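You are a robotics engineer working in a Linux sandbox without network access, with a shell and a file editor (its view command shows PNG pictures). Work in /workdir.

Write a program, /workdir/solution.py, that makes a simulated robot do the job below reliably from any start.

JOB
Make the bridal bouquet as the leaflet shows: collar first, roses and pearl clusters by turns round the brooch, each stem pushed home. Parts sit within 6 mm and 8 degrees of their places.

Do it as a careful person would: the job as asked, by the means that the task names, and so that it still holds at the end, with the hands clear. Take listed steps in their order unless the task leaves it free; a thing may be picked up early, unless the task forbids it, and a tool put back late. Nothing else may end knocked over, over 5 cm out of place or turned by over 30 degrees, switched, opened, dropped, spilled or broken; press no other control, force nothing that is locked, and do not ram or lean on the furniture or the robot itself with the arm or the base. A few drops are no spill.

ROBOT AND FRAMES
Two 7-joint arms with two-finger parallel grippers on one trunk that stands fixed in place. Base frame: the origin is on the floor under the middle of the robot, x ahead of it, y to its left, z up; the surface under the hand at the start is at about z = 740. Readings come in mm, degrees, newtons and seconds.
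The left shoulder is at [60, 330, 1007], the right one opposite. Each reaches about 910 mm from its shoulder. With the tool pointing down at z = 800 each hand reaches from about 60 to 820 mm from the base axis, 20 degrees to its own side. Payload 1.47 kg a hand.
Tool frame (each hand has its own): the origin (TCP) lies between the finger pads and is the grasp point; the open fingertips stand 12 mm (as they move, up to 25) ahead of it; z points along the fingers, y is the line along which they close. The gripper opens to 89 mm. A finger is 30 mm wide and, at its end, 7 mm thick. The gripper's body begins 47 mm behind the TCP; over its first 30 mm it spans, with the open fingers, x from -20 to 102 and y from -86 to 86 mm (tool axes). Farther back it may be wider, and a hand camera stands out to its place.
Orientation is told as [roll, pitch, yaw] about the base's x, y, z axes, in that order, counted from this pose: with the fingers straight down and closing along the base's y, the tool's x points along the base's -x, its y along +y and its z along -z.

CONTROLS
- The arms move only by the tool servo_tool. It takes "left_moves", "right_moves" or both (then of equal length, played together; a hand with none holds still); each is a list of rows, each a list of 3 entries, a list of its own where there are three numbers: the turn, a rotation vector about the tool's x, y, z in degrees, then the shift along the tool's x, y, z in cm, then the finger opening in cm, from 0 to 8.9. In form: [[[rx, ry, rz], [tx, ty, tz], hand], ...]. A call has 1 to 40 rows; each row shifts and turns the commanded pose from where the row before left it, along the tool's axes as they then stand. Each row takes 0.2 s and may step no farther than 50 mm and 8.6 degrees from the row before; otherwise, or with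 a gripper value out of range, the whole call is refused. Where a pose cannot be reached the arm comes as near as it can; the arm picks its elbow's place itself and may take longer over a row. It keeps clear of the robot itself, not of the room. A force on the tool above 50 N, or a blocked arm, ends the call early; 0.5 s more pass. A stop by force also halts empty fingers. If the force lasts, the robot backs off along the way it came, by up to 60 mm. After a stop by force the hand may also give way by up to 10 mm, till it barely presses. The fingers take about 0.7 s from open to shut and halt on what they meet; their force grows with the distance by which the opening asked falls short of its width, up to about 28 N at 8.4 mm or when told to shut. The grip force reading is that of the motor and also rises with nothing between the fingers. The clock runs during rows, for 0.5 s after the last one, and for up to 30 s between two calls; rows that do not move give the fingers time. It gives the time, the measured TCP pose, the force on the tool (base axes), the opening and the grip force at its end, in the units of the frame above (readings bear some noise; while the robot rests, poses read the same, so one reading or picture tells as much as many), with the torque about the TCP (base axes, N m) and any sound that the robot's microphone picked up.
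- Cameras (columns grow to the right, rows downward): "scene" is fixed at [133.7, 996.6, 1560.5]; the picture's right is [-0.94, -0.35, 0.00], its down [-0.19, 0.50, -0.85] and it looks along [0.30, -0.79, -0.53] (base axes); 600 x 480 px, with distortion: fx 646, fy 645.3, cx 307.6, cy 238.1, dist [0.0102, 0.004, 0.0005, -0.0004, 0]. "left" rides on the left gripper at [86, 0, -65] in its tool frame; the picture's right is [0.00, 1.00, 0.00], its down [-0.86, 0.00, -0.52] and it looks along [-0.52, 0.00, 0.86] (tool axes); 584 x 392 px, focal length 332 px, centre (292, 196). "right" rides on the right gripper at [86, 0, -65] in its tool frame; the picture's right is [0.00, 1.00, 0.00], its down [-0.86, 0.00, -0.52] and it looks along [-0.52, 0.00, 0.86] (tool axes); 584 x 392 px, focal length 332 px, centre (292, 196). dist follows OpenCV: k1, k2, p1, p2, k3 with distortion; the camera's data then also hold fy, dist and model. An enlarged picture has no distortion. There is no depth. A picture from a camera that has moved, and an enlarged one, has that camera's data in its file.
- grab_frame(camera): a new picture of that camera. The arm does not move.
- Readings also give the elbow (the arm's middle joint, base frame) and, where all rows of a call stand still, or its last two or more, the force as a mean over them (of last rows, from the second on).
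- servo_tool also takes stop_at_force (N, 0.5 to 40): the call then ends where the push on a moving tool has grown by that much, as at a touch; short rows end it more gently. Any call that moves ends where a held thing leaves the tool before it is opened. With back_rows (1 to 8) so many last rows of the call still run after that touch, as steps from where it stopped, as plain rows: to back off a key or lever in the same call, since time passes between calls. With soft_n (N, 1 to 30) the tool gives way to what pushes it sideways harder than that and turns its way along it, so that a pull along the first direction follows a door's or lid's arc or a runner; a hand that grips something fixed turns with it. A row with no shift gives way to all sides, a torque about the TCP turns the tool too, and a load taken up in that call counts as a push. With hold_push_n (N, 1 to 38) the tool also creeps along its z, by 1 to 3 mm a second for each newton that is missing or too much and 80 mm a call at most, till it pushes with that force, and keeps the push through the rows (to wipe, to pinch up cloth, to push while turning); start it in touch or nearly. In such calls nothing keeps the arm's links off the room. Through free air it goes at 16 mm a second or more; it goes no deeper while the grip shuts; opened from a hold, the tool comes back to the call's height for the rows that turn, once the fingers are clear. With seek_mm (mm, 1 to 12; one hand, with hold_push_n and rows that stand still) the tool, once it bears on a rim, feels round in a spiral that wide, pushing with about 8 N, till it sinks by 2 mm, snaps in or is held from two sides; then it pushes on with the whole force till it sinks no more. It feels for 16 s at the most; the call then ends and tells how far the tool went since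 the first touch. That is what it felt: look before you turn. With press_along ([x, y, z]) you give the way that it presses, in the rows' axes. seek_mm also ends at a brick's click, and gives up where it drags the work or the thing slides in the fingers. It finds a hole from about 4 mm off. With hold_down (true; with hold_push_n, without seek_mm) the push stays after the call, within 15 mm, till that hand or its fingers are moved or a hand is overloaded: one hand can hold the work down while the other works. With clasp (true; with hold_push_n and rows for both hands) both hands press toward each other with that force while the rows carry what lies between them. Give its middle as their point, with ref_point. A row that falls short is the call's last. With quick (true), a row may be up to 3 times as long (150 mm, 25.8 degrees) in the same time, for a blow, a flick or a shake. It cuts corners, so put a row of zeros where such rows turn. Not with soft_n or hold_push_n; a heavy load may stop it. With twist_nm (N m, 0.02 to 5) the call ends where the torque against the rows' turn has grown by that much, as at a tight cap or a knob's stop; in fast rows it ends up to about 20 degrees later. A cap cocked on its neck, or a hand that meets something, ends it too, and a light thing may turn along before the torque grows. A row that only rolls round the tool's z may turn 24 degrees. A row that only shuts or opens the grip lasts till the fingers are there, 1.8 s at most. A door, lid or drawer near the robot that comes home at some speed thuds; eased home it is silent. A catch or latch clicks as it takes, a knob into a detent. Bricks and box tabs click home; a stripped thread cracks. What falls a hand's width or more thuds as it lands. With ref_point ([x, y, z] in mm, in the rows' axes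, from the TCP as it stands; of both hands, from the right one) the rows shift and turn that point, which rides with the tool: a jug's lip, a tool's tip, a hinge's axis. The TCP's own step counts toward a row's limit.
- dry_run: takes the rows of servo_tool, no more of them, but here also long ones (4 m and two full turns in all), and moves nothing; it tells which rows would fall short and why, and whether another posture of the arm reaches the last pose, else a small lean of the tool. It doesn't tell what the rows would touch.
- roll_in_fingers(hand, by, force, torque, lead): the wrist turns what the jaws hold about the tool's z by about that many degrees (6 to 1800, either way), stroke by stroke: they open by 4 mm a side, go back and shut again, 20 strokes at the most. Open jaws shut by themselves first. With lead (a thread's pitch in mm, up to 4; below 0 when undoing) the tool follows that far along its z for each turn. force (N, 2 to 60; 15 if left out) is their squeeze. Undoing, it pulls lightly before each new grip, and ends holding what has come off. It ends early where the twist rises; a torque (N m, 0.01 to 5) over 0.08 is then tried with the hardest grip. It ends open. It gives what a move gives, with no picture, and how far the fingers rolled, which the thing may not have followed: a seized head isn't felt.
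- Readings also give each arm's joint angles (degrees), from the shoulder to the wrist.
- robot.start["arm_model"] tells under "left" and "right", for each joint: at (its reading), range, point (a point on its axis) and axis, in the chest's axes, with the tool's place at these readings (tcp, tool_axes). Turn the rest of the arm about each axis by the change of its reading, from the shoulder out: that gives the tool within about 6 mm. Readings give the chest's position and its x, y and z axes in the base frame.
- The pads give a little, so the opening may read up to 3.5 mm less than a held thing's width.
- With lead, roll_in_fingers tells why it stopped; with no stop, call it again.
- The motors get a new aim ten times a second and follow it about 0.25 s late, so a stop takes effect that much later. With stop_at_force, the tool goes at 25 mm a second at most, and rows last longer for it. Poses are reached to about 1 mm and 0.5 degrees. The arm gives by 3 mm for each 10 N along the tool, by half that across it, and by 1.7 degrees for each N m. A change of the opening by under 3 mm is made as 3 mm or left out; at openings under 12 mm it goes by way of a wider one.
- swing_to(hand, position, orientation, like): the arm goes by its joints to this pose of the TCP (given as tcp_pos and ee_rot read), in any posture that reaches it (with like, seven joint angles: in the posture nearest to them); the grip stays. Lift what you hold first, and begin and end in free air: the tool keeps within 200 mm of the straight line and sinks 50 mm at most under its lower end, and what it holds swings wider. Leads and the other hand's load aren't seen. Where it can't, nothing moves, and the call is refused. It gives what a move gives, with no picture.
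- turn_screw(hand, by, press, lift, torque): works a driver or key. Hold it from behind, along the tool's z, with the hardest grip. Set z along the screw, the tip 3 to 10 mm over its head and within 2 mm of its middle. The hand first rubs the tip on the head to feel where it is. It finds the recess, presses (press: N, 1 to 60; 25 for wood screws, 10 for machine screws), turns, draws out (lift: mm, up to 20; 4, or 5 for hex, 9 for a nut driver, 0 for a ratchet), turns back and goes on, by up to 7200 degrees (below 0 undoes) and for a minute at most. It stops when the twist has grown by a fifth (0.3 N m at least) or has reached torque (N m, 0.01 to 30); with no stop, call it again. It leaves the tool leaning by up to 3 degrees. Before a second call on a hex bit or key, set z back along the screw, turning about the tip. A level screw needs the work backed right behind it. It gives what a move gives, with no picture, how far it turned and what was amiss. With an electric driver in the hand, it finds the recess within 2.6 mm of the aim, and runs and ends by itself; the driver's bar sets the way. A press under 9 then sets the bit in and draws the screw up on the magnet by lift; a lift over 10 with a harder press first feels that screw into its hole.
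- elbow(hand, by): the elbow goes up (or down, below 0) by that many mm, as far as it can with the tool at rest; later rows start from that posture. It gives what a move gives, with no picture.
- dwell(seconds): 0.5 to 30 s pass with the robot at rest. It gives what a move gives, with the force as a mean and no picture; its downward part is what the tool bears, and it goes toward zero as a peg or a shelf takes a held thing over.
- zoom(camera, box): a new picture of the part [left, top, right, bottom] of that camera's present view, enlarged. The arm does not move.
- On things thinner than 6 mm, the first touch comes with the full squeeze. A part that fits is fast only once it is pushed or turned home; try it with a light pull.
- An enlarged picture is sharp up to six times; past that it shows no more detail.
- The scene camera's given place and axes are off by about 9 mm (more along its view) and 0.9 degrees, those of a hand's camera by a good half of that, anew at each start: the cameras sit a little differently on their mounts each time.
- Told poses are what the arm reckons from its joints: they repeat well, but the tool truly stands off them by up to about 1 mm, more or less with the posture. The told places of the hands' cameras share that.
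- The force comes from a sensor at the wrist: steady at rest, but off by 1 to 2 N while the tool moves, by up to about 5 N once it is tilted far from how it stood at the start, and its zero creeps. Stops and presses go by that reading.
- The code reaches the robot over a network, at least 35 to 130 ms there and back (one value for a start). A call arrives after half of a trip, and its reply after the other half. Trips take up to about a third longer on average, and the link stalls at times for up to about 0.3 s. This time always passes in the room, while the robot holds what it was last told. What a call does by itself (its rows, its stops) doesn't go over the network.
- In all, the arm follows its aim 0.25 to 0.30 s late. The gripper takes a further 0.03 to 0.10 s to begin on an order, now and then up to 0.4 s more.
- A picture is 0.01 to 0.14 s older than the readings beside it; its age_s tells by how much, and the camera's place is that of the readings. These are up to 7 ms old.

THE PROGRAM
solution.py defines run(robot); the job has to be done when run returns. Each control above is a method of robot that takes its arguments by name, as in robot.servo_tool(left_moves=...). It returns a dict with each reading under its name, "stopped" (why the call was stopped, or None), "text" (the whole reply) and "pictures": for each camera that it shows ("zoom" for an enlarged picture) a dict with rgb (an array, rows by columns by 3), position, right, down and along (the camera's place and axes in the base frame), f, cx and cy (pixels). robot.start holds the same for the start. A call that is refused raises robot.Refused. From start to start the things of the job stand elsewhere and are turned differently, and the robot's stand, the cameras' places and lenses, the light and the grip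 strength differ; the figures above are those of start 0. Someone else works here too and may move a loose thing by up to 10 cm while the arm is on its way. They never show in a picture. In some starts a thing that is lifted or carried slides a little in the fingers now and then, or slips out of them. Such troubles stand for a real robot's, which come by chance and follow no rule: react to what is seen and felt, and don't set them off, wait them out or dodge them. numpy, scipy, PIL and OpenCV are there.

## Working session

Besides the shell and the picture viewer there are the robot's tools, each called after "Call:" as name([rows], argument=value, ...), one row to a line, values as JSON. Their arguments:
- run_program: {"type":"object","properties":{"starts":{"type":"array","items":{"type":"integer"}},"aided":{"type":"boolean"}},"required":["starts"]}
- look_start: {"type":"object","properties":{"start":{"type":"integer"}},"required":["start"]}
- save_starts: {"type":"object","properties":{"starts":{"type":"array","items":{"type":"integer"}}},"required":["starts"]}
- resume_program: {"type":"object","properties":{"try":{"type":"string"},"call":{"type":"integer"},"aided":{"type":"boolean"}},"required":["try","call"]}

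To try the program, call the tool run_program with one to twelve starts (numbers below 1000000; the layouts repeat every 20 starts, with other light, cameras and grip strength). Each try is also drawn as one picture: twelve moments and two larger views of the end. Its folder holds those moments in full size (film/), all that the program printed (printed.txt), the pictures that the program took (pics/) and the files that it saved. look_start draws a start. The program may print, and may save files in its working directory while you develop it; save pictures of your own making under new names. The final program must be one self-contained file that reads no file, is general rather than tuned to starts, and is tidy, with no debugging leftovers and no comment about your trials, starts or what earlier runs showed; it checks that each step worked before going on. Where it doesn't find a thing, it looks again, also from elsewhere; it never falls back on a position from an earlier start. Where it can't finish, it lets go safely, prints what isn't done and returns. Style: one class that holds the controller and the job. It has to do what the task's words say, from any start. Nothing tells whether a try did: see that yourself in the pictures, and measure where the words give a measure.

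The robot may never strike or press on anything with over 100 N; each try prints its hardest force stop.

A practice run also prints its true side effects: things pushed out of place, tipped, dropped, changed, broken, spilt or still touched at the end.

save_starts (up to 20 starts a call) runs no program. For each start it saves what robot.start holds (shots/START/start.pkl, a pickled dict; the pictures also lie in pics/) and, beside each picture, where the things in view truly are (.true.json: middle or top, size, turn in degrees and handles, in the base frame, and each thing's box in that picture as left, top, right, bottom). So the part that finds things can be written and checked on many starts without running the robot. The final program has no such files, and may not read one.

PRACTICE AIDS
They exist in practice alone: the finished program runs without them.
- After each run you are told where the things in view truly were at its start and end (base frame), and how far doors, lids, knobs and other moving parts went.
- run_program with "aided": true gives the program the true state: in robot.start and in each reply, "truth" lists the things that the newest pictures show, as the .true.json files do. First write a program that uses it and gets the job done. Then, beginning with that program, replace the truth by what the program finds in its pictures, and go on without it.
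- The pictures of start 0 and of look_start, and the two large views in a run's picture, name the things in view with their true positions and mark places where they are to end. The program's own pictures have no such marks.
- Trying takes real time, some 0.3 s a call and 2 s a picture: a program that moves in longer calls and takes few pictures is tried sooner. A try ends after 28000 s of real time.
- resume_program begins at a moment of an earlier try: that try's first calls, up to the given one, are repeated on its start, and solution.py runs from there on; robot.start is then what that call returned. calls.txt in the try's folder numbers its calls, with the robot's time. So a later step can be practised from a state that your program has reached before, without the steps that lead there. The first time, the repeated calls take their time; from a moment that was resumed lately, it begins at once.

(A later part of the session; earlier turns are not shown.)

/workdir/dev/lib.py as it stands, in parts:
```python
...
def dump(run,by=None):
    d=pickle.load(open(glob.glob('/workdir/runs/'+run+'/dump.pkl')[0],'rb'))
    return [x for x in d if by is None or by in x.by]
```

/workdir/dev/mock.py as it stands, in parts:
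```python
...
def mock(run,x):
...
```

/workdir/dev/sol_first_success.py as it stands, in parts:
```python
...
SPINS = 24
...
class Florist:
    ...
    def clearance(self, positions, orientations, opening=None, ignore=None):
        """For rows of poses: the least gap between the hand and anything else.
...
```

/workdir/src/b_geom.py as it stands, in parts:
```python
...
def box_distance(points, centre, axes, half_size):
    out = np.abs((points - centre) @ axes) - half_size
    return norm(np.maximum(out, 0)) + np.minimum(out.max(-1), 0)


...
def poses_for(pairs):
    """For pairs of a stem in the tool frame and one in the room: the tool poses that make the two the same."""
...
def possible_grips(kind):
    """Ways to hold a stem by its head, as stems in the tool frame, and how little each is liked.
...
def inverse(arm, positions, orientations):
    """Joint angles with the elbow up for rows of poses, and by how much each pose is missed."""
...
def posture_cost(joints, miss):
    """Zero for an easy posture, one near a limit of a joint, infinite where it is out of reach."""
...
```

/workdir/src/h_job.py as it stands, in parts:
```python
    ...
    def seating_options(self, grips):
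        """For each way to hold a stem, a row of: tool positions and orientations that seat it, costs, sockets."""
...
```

```bash
cd /workdir && cat src/c_vision.py src/d_collar.py src/e_holder.py
```

```text
# ---------------------------------------------------------------- pictures

def read_view(shot):
    return Record(rgb=shot["rgb"], position=np.array(shot["position"], float), focal=shot["f"],
                  axes=np.column_stack([shot["right"], shot["down"], shot["along"]]),
                  centre=np.array([shot["cx"], shot["cy"]]) - 0.5)


def corrected(view, fix):
    """The view with its camera shifted and turned by fix, along the camera's own axes."""
    return Record(**{**vars(view), "position": view.position + view.axes @ fix[:3], "axes": view.axes @ turn(fix[3:])})


def in_tool_frame(view, position, axes):
    return Record(**{**vars(view), "position": (view.position - position) @ axes, "axes": axes.T @ view.axes})


def project(view, points):
    local = (points - view.position) @ view.axes
    return view.centre + view.focal * local[..., :2] / np.maximum(local[..., 2:], 1.0)


def rays(view, pixels):
    flat = (np.asarray(pixels, float) - view.centre) / view.focal
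    return unit(np.concatenate([flat, np.ones_like(flat[..., :1])], -1) @ view.axes.T)


def on_plane(view, pixels, point, normal=UP):
    ray = rays(view, pixels)
    return view.position + ray * ((point - view.position) @ normal / (ray @ normal))[..., None]


def pixels_per_mm(view, point):
    return view.focal / max((point - view.position) @ view.axes[:, 2], 30.0)


def sample(image, pixels, outside=0.0):
    return map_coordinates(image, [pixels[..., 1], pixels[..., 0]], order=1, cval=outside)


def blur(image, sigma):
    return cv2.GaussianBlur(image, (0, 0), max(sigma, 0.5))


def disc(diameter):
    size = 2 * int(diameter / 2) + 1
    return cv2.getStructuringElement(cv2.MORPH_ELLIPSE, (size, size))


def colour_gains(rgb):
    """The gains that take a camera's colour cast away, from a picture that shows much of the grey table."""
    colours = np.log(blur(rgb.astype(np.float32), 3)[::4, ::4].reshape(-1, 3) + 1)
    colours = colours[(colours[:, 1] > np.log(60)) & (colours.max(1) < np.log(240))]
    casts = colours[:, 1:2] - colours
    for _ in range(3):
        casts = casts[np.argsort(norm(casts - np.median(casts, 0)))[:len(casts) * 2 // 3]]
    return np.exp(np.median(casts, 0))


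def tints(view, sigma=0.8):
    """Red, green and blue on a log scale: their differences do not depend on the light's strength."""
    return np.log(blur(view.rgb.astype(np.float32), sigma) * view.gains.astype(np.float32) + 16).transpose(2, 0, 1)


def peaks(places, scores, apart, count):
    """The best few places that lie apart from each other."""
    found = []
    for _ in range(count):
        found.append(places[scores.argmax()])
        scores = np.where(norm(places - found[-1]) < apart, -np.inf, scores)
    return found


# ---------------------------------------------------------------- the collar
# Its pose is a row: x, y, z, tilt about x, tilt about y, and the bearing of a bead.

def collar_axis(collar):
    return turn([collar[3], collar[4], 0.0])[:, 2]


def red_beads(view, near):
    """The pixels of the small red spots in a picture; near tells how far away they are."""
    size = BEAD_SIZE * pixels_per_mm(view, near)
    red, green, _ = tints(view, 0.18 * size)
    spots = cv2.morphologyEx(red - green, cv2.MORPH_TOPHAT, disc(2 * size + 2))
    _, labels, stats, _ = cv2.connectedComponentsWithStats((spots > 0.09).astype(np.uint8))
    rows, columns = np.nonzero(labels)
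    spot, strength = labels[rows, columns], np.minimum(spots[rows, columns], 0.25) - 0.085
    total, across, down = (np.bincount(spot, strength * factor, len(stats)) for factor in (1, columns, rows))
    extent, area = stats[:, 2:4].max(1), stats[:, 4]
    good = (total > 0.02 * size ** 2) & (extent < 2 * size + 2) & (area > 0.45 * extent ** 2)
    return np.column_stack([across[good], down[good]]) / total[good, None]


def bead_bearings(collar, view, pixels):
    """Each spot's distance from the collar's axis and its bearing, in the plane of the beads."""
    axes = turn([collar[3], collar[4], 0.0])
    x, y, _ = ((on_plane(view, pixels, collar[:3], axes[:, 2]) - collar[:3]) @ axes).T
    return np.hypot(x, y), np.degrees(np.arctan2(y, x))


def bead_misses(collar, view, pixels):
    """How far each spot lies from the nearest bead: outwards, and along the ring."""
    radius, bearing = bead_bearings(collar, view, pixels)
    pitch = 360 / BEAD_COUNT
    return np.column_stack([radius - BEAD_RING,
                            BEAD_RING * np.radians((bearing - collar[5] + pitch / 2) % pitch - pitch / 2)])


def with_bead_bearing(collar, sightings):
    bearings = np.concatenate([bead_bearings(collar, view, pixels)[1] for view, pixels in sightings])
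    return np.append(collar[:5], np.angle(np.exp(1j * BEAD_COUNT * np.radians(bearings)).sum(), deg=True) / BEAD_COUNT)


def cream_rings(view, near, reach):
    """The likeliest places of the collar in a picture taken from afar."""
    red, green, blue = tints(view, 3 * pixels_per_mm(view, near))
    cream = np.minimum(red - blue, 0.25) + 0.1 * red
    centres = grid(near, reach, 6.0)
    hole, frill, outside = (sample(cream, project(view, centres[:, None] + circle(0, UP, radius, 20)), np.nan)
                            for radius in (8, 48, 88))
    frill, hole, outside = np.sort(frill)[:, 7], hole.mean(1), np.sort(outside)[:, 11]
    return peaks(centres, np.nan_to_num(frill - np.maximum(hole, outside)), 60, 3)


def find_collar(view, near, reach, tilt=10.0, enough=14):
    """The collar within reach of a place and the pixels of its beads, or None. It may lean by about tilt."""
    pixels = red_beads(view, near)
    spots = on_plane(view, pixels, near)
    centres = grid(near, reach, 3.0)
    votes = sum((np.exp(-0.5 * ((norm(centres - spot) - BEAD_RING) / 3) ** 2) for spot in spots), np.zeros(len(centres)))
    best = None
    for centre in peaks(centres, votes, 25, 2):
        ring = pixels[np.abs(norm(spots - centre) - BEAD_RING) < 11]
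        if len(ring) < enough:
            continue
        expected = np.array([*centre, 0, 0, 0])
        doubt = np.array([50, 50, 2 * tilt, 2 * tilt, 2 * tilt, 1e3])
        for lean in ((0, 0), (1, 1), (1, -1), (-1, 1), (-1, -1)):
            collar = expected + tilt * np.array([0, 0, 0, *lean, 0])
            for parts in (1, 2):
                collar = least_squares(
                    lambda c: np.append(bead_misses(c, view, ring)[:, :parts], 0.5 * (c - expected) / doubt),
                    with_bead_bearing(collar, [(view, ring)]), loss="cauchy", f_scale=2.0 / parts ** 2, max_nfev=25).x
            misses = norm(bead_misses(collar, view, ring))
            score = np.sum(np.exp(-misses ** 2))
            if np.sum(misses < 1.2) >= enough and (best is None or score > best.score):
                best = Record(pose=collar, pixels=ring[misses < 1.2], score=score)
    return best


def calibrate(sightings, collar):
    """From views of the collar from all sides: the error of the camera's mount, the collar, the misfit."""
    doubt = np.array([6, 6, 8, 0.6, 0.6, 0.6])

    def misses(unknown, parts):
        seen = [bead_misses(unknown[6:], corrected(view, unknown[:6]), pixels)[:, :parts] for view, pixels in sightings]
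        return np.append(np.vstack(seen), 1.5 * unknown[:6] / doubt)

    unknown = least_squares(misses, np.append(np.zeros(6), collar), args=(1,)).x
    unknown[6:] = with_bead_bearing(unknown[6:], [(corrected(view, unknown[:6]), pixels) for view, pixels in sightings])
    fit = least_squares(misses, unknown, args=(2,), loss="soft_l1")
    return fit.x[:6], fit.x[6:], np.std(fit.fun)


# ---------------------------------------------------------------- the holder
# Sockets 0 to 5 go round it; socket 6 is the one in the middle.

def socket_axes(yaw, tilt=SOCKET_TILT):
    return np.vstack([direction(yaw + 60 * np.arange(6), tilt), UP])


def outline(circles, count):
    """Points on circles that are given as (centre, axis, radius), and the way along each circle there."""
    points = np.array([circle(centre, axis, radius, count) for centre, axis, radius in circles])
    return points.reshape(-1, 3), unit(np.roll(points, 1, 1) - np.roll(points, -1, 1)).reshape(-1, 3)


def body_outline():
    return outline([((3 - HOLDER_HEIGHT) * UP, UP, HOLDER_FOOT_RADIUS)] * 2 + [(LEDGE_RISE * UP, UP, LEDGE_RADIUS)], 36)


def mouths_outline(yaw):
    return outline([(SOCKET_MOUTH * axis, axis, radius) for axis in socket_axes(yaw) for radius in MOUTH_RADII], 18)


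def edge_meter(view, near, width):
    """A function that tells how well an outline, set at each of some centres, lies on edges of the picture."""
    sigma = max(width * pixels_per_mm(view, near), 0.8)
    light = blur(np.log(view.rgb.mean(2).astype(np.float32) + 20), sigma)
    slopes = [cv2.Sobel(light, -1, *order) * sigma / 2 for order in ((1, 0), (0, 1))]

    def meter(shape, centres):
        points = centres[..., None, :] + shape[0]
        pixels = project(view, points)
        along = unit(project(view, points + 0.1 * shape[1]) - pixels + 1e-9)
        right, down = (sample(slope, pixels) for slope in slopes)
        across = np.abs(right * along[..., 1] - down * along[..., 0])
        beside = np.abs(right * along[..., 0] + down * along[..., 1])
        return np.mean((across - beside) / np.sqrt(across + beside + 0.05), -1)
    return meter


def holder_bodies(view, near, reach):
    """The likeliest places of the bare holder in a picture taken from afar."""
    centres, meter, shape = grid(near, reach, 3.0), edge_meter(view, near, 1.5), body_outline()
    return peaks(centres, np.concatenate([meter(shape, part) for part in np.array_split(centres, 20)]), 40, 3)


def find_sockets(view, near, reach, yaws):
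    """The holder within reach of a place, fitted to the mouths of its sockets, with the score of the fit."""
    centres, meter = grid(near, reach, 1.0), edge_meter(view, near, 0.5)
    scores = np.array([meter(mouths_outline(yaw), centres) for yaw in yaws])
    meter = edge_meter(view, near, 0.25)
    line = unit(near + 30 * UP - view.position)

    def misfit(guess):
        x, y, yaw, farther = guess
        return 1e-4 * farther ** 2 - meter(mouths_outline(yaw), np.array([x, y, near[2]]) + farther * line)

    fits = []
    for yaw, in peaks(yaws[:, None], scores.max(1), 10, 4):
        start = np.array([*centres[scores[yaws == yaw].argmax()][:2], yaw, 0.0])
        fits.append(minimize(misfit, start, method="Nelder-Mead",
                             options={"initial_simplex": start + np.eye(5, 4, -1) * [0.5, 0.5, 1.5, 3], "xatol": 0.05}))
    fit = min(fits, key=lambda fit: fit.fun)
    return Record(centre=np.append(fit.x[:2], near[2]), yaw=fit.x[2], score=-fit.fun)


def mouths_offset(view, holder, balls):
    """How far the sockets stand off their known place, across the line of sight, and the score of that fit.

    Only those parts of the mouths count that face the camera and that none of the balls hides.
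    """
    points, ways = mouths_outline(holder.yaw)
    sights = unit(view.position - holder.centre - points)
    facing = np.sum(sights * np.repeat(socket_axes(holder.yaw), len(points) // 7, 0), 1) > 0.45
    to_balls = balls[:, None, :3] - holder.centre - points
    hidden = (norm(np.cross(to_balls, sights)) < balls[:, 3:]) & (np.sum(to_balls * sights, -1) > 0)
    pixels = project(view, holder.centre + points)
    seen = facing & ~hidden.any(0) & np.all((pixels > 15) & (pixels < np.array(view.rgb.shape[1::-1]) - 15), 1)
    if seen.sum() < 36:
        return np.zeros(3), 0.0
    offsets = grid(np.zeros(3), 3, 0.2) @ frame_along(sights[-1]).T
    scores = edge_meter(view, holder.centre, 0.25)((points[seen], ways[seen]), holder.centre + offsets)
    return offsets[scores.argmax()], scores.max()


def seated_stem(holder, socket, kind, droop=0.0):
    """A stem that is home in a socket. Once let go, it droops outwards a little."""
    axis = socket_axes(holder.yaw)[socket]
    return make_stem(kind, holder.centre + (SOCKET_MOUTH - SOCKET_DEPTH) * axis,
                     socket_axes(holder.yaw, SOCKET_TILT + droop)[socket], SOCKET_DEPTH)
```

```bash
cd /workdir && cat src/f_stems.py; cat dev/lib.py dev/mock.py dev/t12.py; ls runs | tail -20
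```

```text
# ---------------------------------------------------------------- the stems and their stand

def find_stand(views, near, reach):
    """The wooden stand as a box, or None; near is level with its top."""
    places = grid(near, reach, 2.0)
    wooden, possible = 0, 0
    for view in views:
        red, green, blue = tints(view, 1.5)
        wood = (red - blue > 0.22) & (green - blue > 0.6 * (red - green)) & (red > np.median(red) - 0.1)
        glare = view.rgb[..., 0] > 240
        wooden = wooden + sample(wood.astype(np.float32), project(view, places))
        possible = possible + sample((wood | glare).astype(np.float32), project(view, places))
    mask = ((wooden > 0.5) & (possible > len(views) / 2)).astype(np.uint8).reshape(int(np.sqrt(len(places))), -1)
    mask = cv2.morphologyEx(mask, cv2.MORPH_OPEN, disc(3))
    labels = (cv2.connectedComponents(cv2.dilate(mask, disc(7)))[1] * mask).ravel()
    areas = np.bincount(labels, mask.ravel()) * 2.0 ** 2
    if areas.max() < 110 ** 2:
        return None
    middle, size, angle = cv2.minAreaRect(places[labels == areas.argmax(), :2].astype(np.float32))
    return Record(centre=np.array([*middle, TABLE_Z + STAND_HEIGHT / 2]), axes=turn(angle * UP),
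                  half_size=np.array([size[0] + 2, size[1] + 2, STAND_HEIGHT]) / 2)


def with_signs(view, near):
    """The view with maps, from 0 to 1, of where it shows a green shaft and where each kind of head."""
    scale = pixels_per_mm(view, near)
    red, green, blue = tints(view, 0.6 * scale)
    thin = disc(2.5 * STEM_WIDTH * scale)
    darker = cv2.morphologyEx(red, cv2.MORPH_BLACKHAT, thin)
    greener = cv2.morphologyEx(green - red, cv2.MORPH_TOPHAT, thin)
    greenness = np.minimum(green - red, green - blue)
    line = np.maximum(ramp(darker, 0.3, 0.9), ramp(greener, 0.04, 0.16) * ramp(darker, 0.0, 0.2))
    shaft = np.maximum(line * ramp(greenness, -0.15, -0.04), ramp(greenness, 0.06, 0.2))
    rosy = ramp(np.minimum(red - green - np.maximum(green - blue, 0), 2 * (red - blue)), 0.04, 0.16)
    relief = np.abs(blur(green, 0.6 * scale) - blur(green, 2 * scale))
    pale = ramp(blue - red, -0.42, -0.27) * (1 - rosy) * ramp(green - np.median(green), -0.9, -0.5)
    gem = np.maximum(ramp(blue - green, 0.05, 0.12), view.rgb[..., 2] > 235)
    heads = {"rose": rosy, "pearl cluster": ramp(relief, 0.01, 0.05) * pale * (1 - ramp(blue - green, 0.05, 0.12)),
             "brooch": np.maximum(ramp(relief, 0.005, 0.02), gem) * (1 - rosy)}
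    patch = disc(30 * scale).astype(np.float32)
    return Record(**vars(view), scale=scale, greenness=greenness, shaft=blur(shaft, 0.7 * scale),
                  heads={kind: cv2.filter2D(sign.astype(np.float32), -1, patch / patch.sum()) for kind, sign in heads.items()})


def stem_scores(views, kind, tips, axes, sunk=0.0):
    """How well rows of stems, each sunk in a hole by so much, fit the pictures: from 0 to 1."""
    size = KINDS[kind]
    along = np.append(np.arange(sunk + 3, size.length - size.radius, 3.0), [sunk - 5, sunk - 8])
    points, middles = tips[:, None] + along[:, None] * axes[:, None], tips + size.length * axes
    shaft, seen, beyond, head = 0.3, 0.5, 0.0, 0.0
    for view in views:
        pixels, middle = project(view, points), project(view, middles)
        visible = ramp(norm(pixels[:, :-2] - middle[:, None]) / view.scale - size.radius, 0, 5)
        values = sample(view.shaft, pixels)
        shaft, seen = shaft + (values[:, :-2] * visible).sum(1), seen + visible.sum(1)
        beyond = beyond + values[:, -2:].mean(1) / len(views)
        head = head + sample(view.heads[kind], middle) / len(views)
    return head * (0.1 + 0.9 * shaft / seen) * (1 - 0.5 * beyond)


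def stem_score(views, stem):
    return stem_scores(views, stem.kind, stem.tip[None], stem.axis[None], stem.sunk)[0]


def standing_guesses(views, stand):
    tips = grid(stand.centre + (STAND_HEIGHT / 2 - STAND_HOLE_DEPTH) * UP, norm(stand.half_size), 1.5)
    tips = tips[box_distance(tips, stand.centre, stand.axes, stand.half_size - [8, 8, 0]) < 0]
    return [make_stem(kind, tip, UP, STAND_HOLE_DEPTH) for kind in KINDS
            for tip in peaks(tips, stem_scores(views, kind, tips, UP[None], STAND_HOLE_DEPTH), 25, 6)]


def green_lines(view):
    """The two end pixels of each long, plainly green patch."""
    _, labels, stats, _ = cv2.connectedComponentsWithStats((view.greenness > 0.12).astype(np.uint8))
    for label in np.nonzero(stats[:, 4] > 40 * view.scale ** 2)[0][1:]:
        pixels = np.argwhere(labels == label)[:, ::-1]
        middle = pixels.mean(0)
        way = np.linalg.svd(pixels - middle, full_matrices=False)[2][0]
        along = (pixels - middle) @ way
        if 20 * view.scale < np.ptp(along) < 130 * view.scale:
            yield middle + np.outer([along.min(), along.max()], way)


def lying_guesses(views):
    """For each green line and each kind of stem: the best way for it to lie, at whatever height."""
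    heights, rises = (values.ravel() for values in np.meshgrid(TABLE_Z + np.arange(1.0, 150, 3), np.arange(-45.0, 45, 3)))
    for view in views:
        for ends in green_lines(view):
            for first, second in (rays(view, ends), rays(view, ends[::-1])):
                tips = view.position + np.outer((heights - view.position[2]) / first[2], first)
                axes = unit(view.position + np.outer((heights + rises - view.position[2]) / second[2], second) - tips)
                for kind, size in KINDS.items():
                    above = tips[:, 2] + size.length * axes[:, 2] > TABLE_Z + size.radius - 7
                    best = np.argmax(stem_scores(views, kind, tips, axes) * above)
                    yield make_stem(kind, tips[best], axes[best])


def refined(views, stem):
    """The stem, moved a little so that it fits the pictures best."""
    side = frame_along(stem.axis)[:, :2]

    def moved(change):
        return make_stem(stem.kind, stem.tip + change[:3], unit(stem.axis + side @ change[3:] / 50))

    return moved(minimize(lambda change: -stem_score(views, moved(change)), np.zeros(5), method="Nelder-Mead",
                          options={"initial_simplex": 1.5 * np.eye(6, 5, -1), "xatol": 0.2}).x)


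def find_stems(views, near, stand, known):
    """The stems that some pictures of one place show, besides those that are known to be there."""
    views = [with_signs(view, near) for view in views]
    guesses = list(lying_guesses(views)) + (standing_guesses(views, stand) if stand else [])
    found, latest = [], known
    while True:
        for stem in latest:
            guesses = [guess for guess in guesses if norm(guess.head - stem.head) > 26]
            for view in views:
                ends = project(view, np.array([stem.tip + stem.sunk * stem.axis, stem.head])).round().astype(int)
                cv2.line(view.shaft, *map(tuple, ends.tolist()), 0.0, int(2 * STEM_WIDTH * view.scale))
        scores = [stem_score(views, guess) for guess in guesses]
        if max(scores, default=0) < LEAST_STEM_SCORE:
            return found
        best = guesses[np.argmax(scores)]
        latest = [best if best.sunk else refined(views, best)]
        latest[0].score=max(scores) #D
        found += latest


def sight_shaft(views, stem, doubt):
    """Where close pictures show the shaft expected within about doubt of stem: rays to its tip and to a higher point.

    The pictures are from one place relative to the stem. Green that is not in all of them lies behind it.
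    """
    size, eye = KINDS[stem.kind], views[0].position
    side = unit(np.cross(stem.axis, eye - stem.tip))
    along, across = np.arange(-25, size.length - size.radius, 0.5), np.arange(-30, 30.1, 0.25)
    strip = 1.0
    for view in views:
        red, green, blue = tints(view, 0.25 * pixels_per_mm(view, stem.tip))
        greenness = ramp(np.minimum(green - 0.7 * red - 0.3 * blue, green - blue), 0.06, 0.16)
        strip = np.minimum(strip, sample(greenness, project(view, stem.tip + along[:, None, None] * stem.axis + across[:, None] * side)))
    ridge = 2 * cv2.blur(strip, (17, 1)) - 2 * cv2.blur(strip, (35, 1))
    ends = grid(np.zeros(3), 25, 1.0)[:, :2]
    lines = np.linspace(ends[:, 0], ends[:, 1], len(along), axis=1)
    columns = np.round((lines - across[0]) / 0.25).astype(int)
    strengths = np.maximum(ridge[np.arange(len(along)), columns], 0).sum(1)
    line = lines[np.argmax(strengths / (1 + (norm(ends) / doubt) ** 2))]
    for _ in range(3):
        weights = strip * (np.abs(across - line[:, None]) < 3.8)
        widths, middles = weights.sum(1) * 0.25, weights @ across / np.maximum(weights.sum(1), 1e-6)
        full = np.abs(widths - np.median(np.append(widths[widths > 3], STEM_WIDTH))) < 0.6
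        if full.sum() < 24:
            return None
        line = np.polyval(np.polyfit(along[full], middles[full], 1), along)
    middle = int(np.median(np.nonzero(full)[0]))
    gaps = np.nonzero(widths[:middle] < 1.0)[0]
    if len(gaps) == 0:
        return None
    rows = [gaps[-1], np.nonzero(full)[0][-1]]
    points = stem.tip + along[rows, None] * stem.axis + line[rows, None] * side
    # Seen from behind, the edge of the shaft's end stands out beyond its middle.
    slant = np.radians(angle_between(stem.axis, eye - stem.tip))
    points[0] += unit(points[1] - points[0]) * 1.7 * np.cos(slant) ** 2 / max(np.sin(slant), 0.25)
    return Record(position=eye, rays=unit(points - eye))


def sighting_misses(sighting, stem, shift=0.0):
    """By how much a stem misses a sighting: sideways at the tip, sideways higher up, and lengthways."""
    normal = unit(np.cross(*sighting.rays))
    tip = stem.tip - sighting.position - shift
    return np.array([tip @ normal, (tip + 50 * stem.axis) @ normal, tip @ np.cross(normal, sighting.rays[0])])


def fit_held_stem(expected, own, others, shift, shift_doubt):
    """The held stem from sightings in the tool frame, by the hand's own camera and by the other one.

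    The other camera may stand off its told place by a shift, which is fitted too. Each of its
    sightings comes with the tool's axes at that time.
    """
    side = frame_along(expected.axis)[:, :2]

    def moved(change):
        return make_stem(expected.kind, expected.tip + change[:3], unit(expected.axis + side @ change[3:5] / 50))

    def misses(change):
        stem = moved(change)
        parts = [sighting_misses(sighting, stem) / [0.35, 0.35, 0.5] for sighting in own]
        parts += [sighting_misses(sighting, stem, change[5:] @ axes) / [0.4, 0.4, 0.7] for sighting, axes in others]
        return np.concatenate(parts + [(stem.head - expected.head) / 6, change[3:5] / 20, (change[5:] - shift) / shift_doubt])

    fit = least_squares(misses, np.append(np.zeros(5), shift))
    spread = np.linalg.inv(fit.jac.T @ fit.jac)
    return Record(stem=moved(fit.x), shift=fit.x[5:], misfit=np.abs(fit.fun).max(),
                  doubt=np.sqrt(np.trace(side.T @ spread[:3, :3] @ side)))
import glob,pickle,time,sys
for _f in sorted(glob.glob('/workdir/src/[a-f]_*.py')): exec(compile(open(_f).read(),_f,'exec'))
np.set_printoptions(precision=2,suppress=True,linewidth=180)
RUNS=sorted(glob.glob('/workdir/runs/00[89]_start*'),key=lambda r:int(r.split('start')[1]))
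def load(r): return {k:Record(**v,gains=colour_gains(cv2.imread(r+'/pics/000_right.png')[:,:,::-1])) for k,v in pickle.load(open(r+'/views.pkl','rb')).items()}
def truth(v,name): return [t for t in v.truth if t['name']==name]
def mont(ims,out,cols=3):
    ims=list(ims)
    while len(ims)%cols: ims.append(np.zeros_like(ims[0]))
    cv2.imwrite('/workdir/pics/'+out,np.vstack([np.hstack(ims[i:i+cols]) for i in range(0,len(ims),cols)])[:,:,::-1])
def dots(im,px,col=(0,255,0),r=1):
    for q in np.reshape(px,(-1,2)): cv2.circle(im,(int(round(q[0])),int(round(q[1]))),r,col,1 if r>1 else -1)
    return im
def dump(run,by=None):
    d=pickle.load(open(glob.glob('/workdir/runs/'+run+'/dump.pkl')[0],'rb'))
    return [x for x in d if by is None or by in x.by]
exec(open('/workdir/dev/lib.py').read())
exec(compile(open('/workdir/src/g_ctl.py').read()+open('/workdir/src/h_job.py').read(),'ctl','exec'))
def mock(run,x):
    n=int(run.split('start')[1])%20
    st=pickle.load(open(f'/workdir/shots/{n}/start.pkl','rb'))
    F=Florist(Record(start=st))
    F.reading=dict(st); F.reading['left_joint angles']=[-42.0, 6.0, 0.0, 100.0, 42.0, 116.0, 50.0]
    F.holder,F.stand,F.loose,F.placed,F.held=x.holder,x.stand,list(x.loose),dict(x.placed),x.held
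    F.collar_on=True; F.collar=np.append(x.holder.centre+SEATED_COLLAR,[0,0,0])
    F.log=lambda *a: print(*a)
    return F
exec(open('/workdir/dev/mock.py').read())
ims=[]
for n in (0,7,14,15,16):
    r=f'015_start{n}'
    D=dump(r)
    x=[x for x in D if x.by[-1]=='pick_stem'][0]
    F=mock(r,x)
    st=[s for s in F.loose if not s.sunk][0]
    print(n,st.head,st.axis,st.tip,'stand',F.stand.centre,F.stand.half_size,F.stand.axes[:2,0],'head-stand',box_distance(st.head,F.stand.centre,F.stand.axes,F.stand.half_size))
    for y in [y for y in D if 'stems_around' in y.by][:3]:
        im=y.view.rgb.copy(); dots(im,project(y.view,np.linspace(st.tip,st.head,12)),(255,0,0))
        c=F.stand.centre+np.array([[1,1,1],[1,-1,1],[-1,-1,1],[-1,1,1]])*F.stand.half_size@F.stand.axes.T
        cv2.polylines(im,[project(y.view,c).round().astype(np.int32)],True,(0,0,255),1)
        p=np.clip(project(y.view,st.head).astype(int),[130,100],[454,292]); ims.append(cv2.resize(im[p[1]-100:p[1]+100,p[0]-130:p[0]+130],None,fx=1.3,fy=1.3))
mont([ims[3*j+i] for i in range(3) for j in range(5)],'m.png',5)
009_start15
009_start16
009_start18
009_start2
009_start3
009_start5
009_start7
009_start8
010_start4
011_start4
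012_start12
012_start4
013_start12
014_start12
014_start4
015_start0
015_start14
015_start15
015_start16
015_start7
```

View /workdir/pics/m.png

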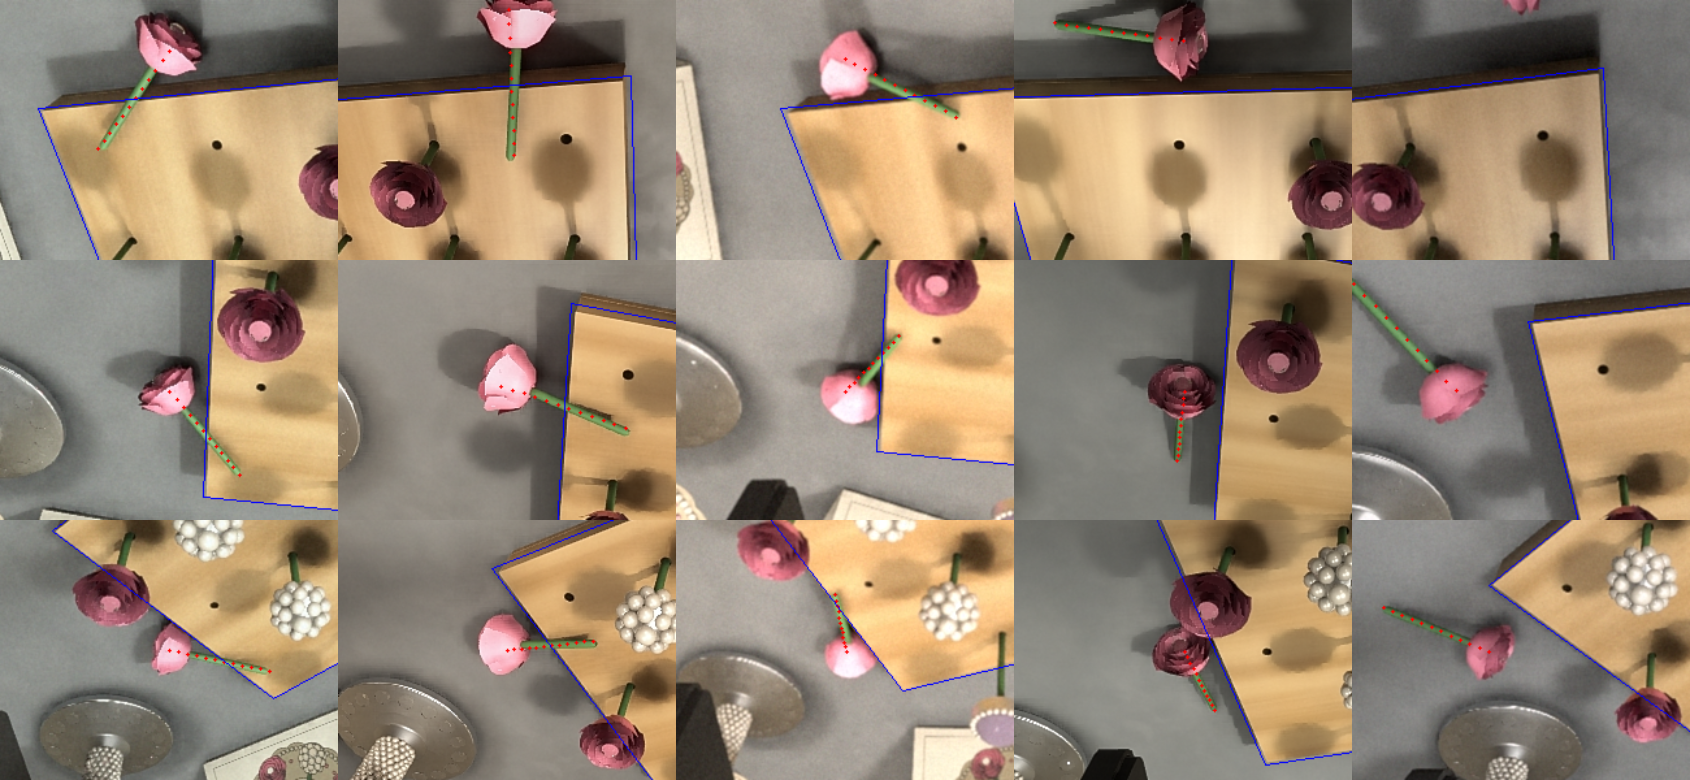

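```bash
cd /workdir && cat > dev/t13.py <<'E'
exec(open('/workdir/dev/mock.py').read())
for n in (0,7,14,15,16):
    r=f'015_start{n}'
    D=dump(r)
    x=[x for x in D if x.by[-1]=='pick_stem'][0]
    F=mock(r,x)
    st=[s for s in F.loose if not s.sunk][0]
    print('----',n,st.head,st.axis,st.tip,'holder',F.holder.centre,'head-stand',box_distance(st.head,F.stand.centre,F.stand.axes,F.stand.half_size))
    grips,gc=possible_grips('rose')
    sc=F.seating_options(grips)[2].min(1)
    pit=np.array([np.degrees(np.arctan2(-g.axis[0],-g.axis[2])) for g in grips])
    print('seatable pitches',sorted(set(np.round(pit[np.isfinite(sc)]))))
    P,O=poses_for([(g,st) for g in grips]); ch=np.repeat(np.arange(len(grips)),SPINS)
    up=O[:,2,2]<-0.5
    P,O,ch=P[up],O[up],ch[up]
    pc=posture_cost(*inverse(F.arms['right'],P,O))
    for label,loose in (('all',F.loose),('no roses',[s for s in F.loose if s.kind!='rose' or s is st]),('none',[st])):
        F.loose=loose
        g1=np.minimum(F.clearance(P,O,38,st),F.clearance(P,O,52,st))
        g2=np.minimum(F.clearance(P,O,38,st),F.clearance(P,O,46,st))
        ok=np.isfinite(pc)
        oks=ok&np.isfinite(sc[ch])
        i=np.argmax(np.where(ok,g1,-99)); j=np.argmax(np.where(oks,g1,-99))
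        print(label,'best gap any',g1[i].round(1),g2[ok].max().round(1),pit[ch[i]].round(),O[i,:,2],'seatable',g1[j].round(1),g2[oks].max().round(1),pit[ch[j]].round(),O[j,:,2])
E
python3 dev/t13.py
```

```text
---- 0 [510.44  44.83 763.49] [-0.74 -0.65 -0.17] [564.8   92.02 775.6 ] holder [565.36 -83.31 823.19] head-stand 23.171971619427723
seatable pitches [np.float64(-96.0), np.float64(-84.0), np.float64(-72.0), np.float64(-60.0), np.float64(-48.0), np.float64(-36.0), np.float64(-24.0), np.float64(-12.0), np.float64(-0.0), np.float64(12.0), np.float64(24.0), np.float64(36.0), np.float64(48.0), np.float64(60.0), np.float64(72.0), np.float64(84.0)]
all best gap any -1.2 -1.2 108.0 [-0.35  0.17 -0.92] seatable -3.2 -4.4 -96.0 [-0.06  0.17 -0.98]
no roses best gap any -1.2 -1.2 108.0 [-0.35  0.17 -0.92] seatable -3.2 -4.4 -96.0 [-0.06  0.17 -0.98]
none best gap any -1.2 -1.2 108.0 [-0.35  0.17 -0.92] seatable -3.2 -4.4 -96.0 [-0.06  0.17 -0.98]
---- 7 [443.95 -67.7  757.59] [-0.04 -0.96 -0.26] [446.65   2.65 776.87] holder [ 490.28 -204.82  822.75] head-stand 35.70333205214882
seatable pitches [np.float64(-96.0), np.float64(-84.0), np.float64(-72.0), np.float64(-60.0), np.float64(-48.0), np.float64(-36.0), np.float64(-24.0), np.float64(-12.0), np.float64(-0.0), np.float64(12.0), np.float64(24.0), np.float64(36.0), np.float64(48.0), np.float64(60.0), np.float64(72.0), np.float64(84.0)]
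all best gap any 8.8 8.8 108.0 [-0.01 -0.05 -1.  ] seatable -0.6 -0.6 -84.0 [ 0.03  0.36 -0.93]
no roses best gap any 8.8 8.8 108.0 [-0.01 -0.05 -1.  ] seatable -0.6 -0.6 -84.0 [ 0.03  0.36 -0.93]
none best gap any 8.8 8.8 108.0 [-0.01 -0.05 -1.  ] seatable -0.6 -0.6 -84.0 [ 0.03  0.36 -0.93]
---- 14 [ 504.65 -104.23  759.88] [ 0.87 -0.46 -0.2 ] [441.3  -70.89 774.19] holder [ 531.14 -231.47  822.39] head-stand 23.230791473123745
seatable pitches [np.float64(-96.0), np.float64(-84.0), np.float64(-72.0), np.float64(-60.0), np.float64(-48.0), np.float64(-36.0), np.float64(-24.0), np.float64(-12.0), np.float64(-0.0), np.float64(12.0), np.float64(24.0), np.float64(36.0), np.float64(48.0), np.float64(60.0), np.float64(72.0), np.float64(84.0)]
all best gap any -4.6 -5.5 108.0 [ 0.23  0.19 -0.96] seatable -8.0 -8.1 -96.0 [-0.03  0.15 -0.99]
no roses best gap any -4.6 -5.5 108.0 [ 0.23  0.19 -0.96] seatable -8.0 -8.1 -96.0 [-0.03  0.15 -0.99]
none best gap any -4.6 -5.5 108.0 [ 0.23  0.19 -0.96] seatable -8.0 -8.1 -96.0 [-0.03  0.15 -0.99]
---- 15 [389.13  44.35 756.91] [-0.97  0.09  0.22] [460.03  37.86 740.77] holder [ 475.74 -131.06  822.83] head-stand 23.646679083254185
seatable pitches [np.float64(-96.0), np.float64(-84.0), np.float64(-72.0), np.float64(-60.0), np.float64(-48.0), np.float64(-36.0), np.float64(-24.0), np.float64(-12.0), np.float64(-0.0), np.float64(12.0), np.float64(24.0), np.float64(36.0), np.float64(48.0), np.float64(60.0), np.float64(72.0), np.float64(84.0)]
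all best gap any -4.0 -3.3 -72.0 [ 0.16  0.45 -0.88] seatable -4.0 -3.3 -72.0 [ 0.16  0.45 -0.88]
no roses best gap any -4.0 -3.3 -72.0 [ 0.16  0.45 -0.88] seatable -4.0 -3.3 -72.0 [ 0.16  0.45 -0.88]
none best gap any -4.0 -3.3 -72.0 [ 0.16  0.45 -0.88] seatable -4.0 -3.3 -72.0 [ 0.16  0.45 -0.88]
---- 16 [476.47 -68.7  763.46] [0.79 0.53 0.31] [ 418.85 -107.42  740.86] holder [ 569.35 -153.96  822.97] head-stand 44.424633741160676
seatable pitches [np.float64(-96.0), np.float64(-84.0), np.float64(-72.0), np.float64(-60.0), np.float64(-48.0), np.float64(-36.0), np.float64(-24.0), np.float64(-12.0), np.float64(-0.0), np.float64(12.0), np.float64(24.0), np.float64(36.0), np.float64(48.0), np.float64(60.0), np.float64(72.0), np.float64(84.0)]
all best gap any 7.3 8.4 -84.0 [ 0.21  0.06 -0.98] seatable 7.3 8.4 -84.0 [ 0.21  0.06 -0.98]
no roses best gap any 7.3 8.4 -84.0 [ 0.21  0.06 -0.98] seatable 7.3 8.4 -84.0 [ 0.21  0.06 -0.98]
none best gap any 7.3 8.4 -84.0 [ 0.21  0.06 -0.98] seatable 7.3 8.4 -84.0 [ 0.21  0.06 -0.98]
```

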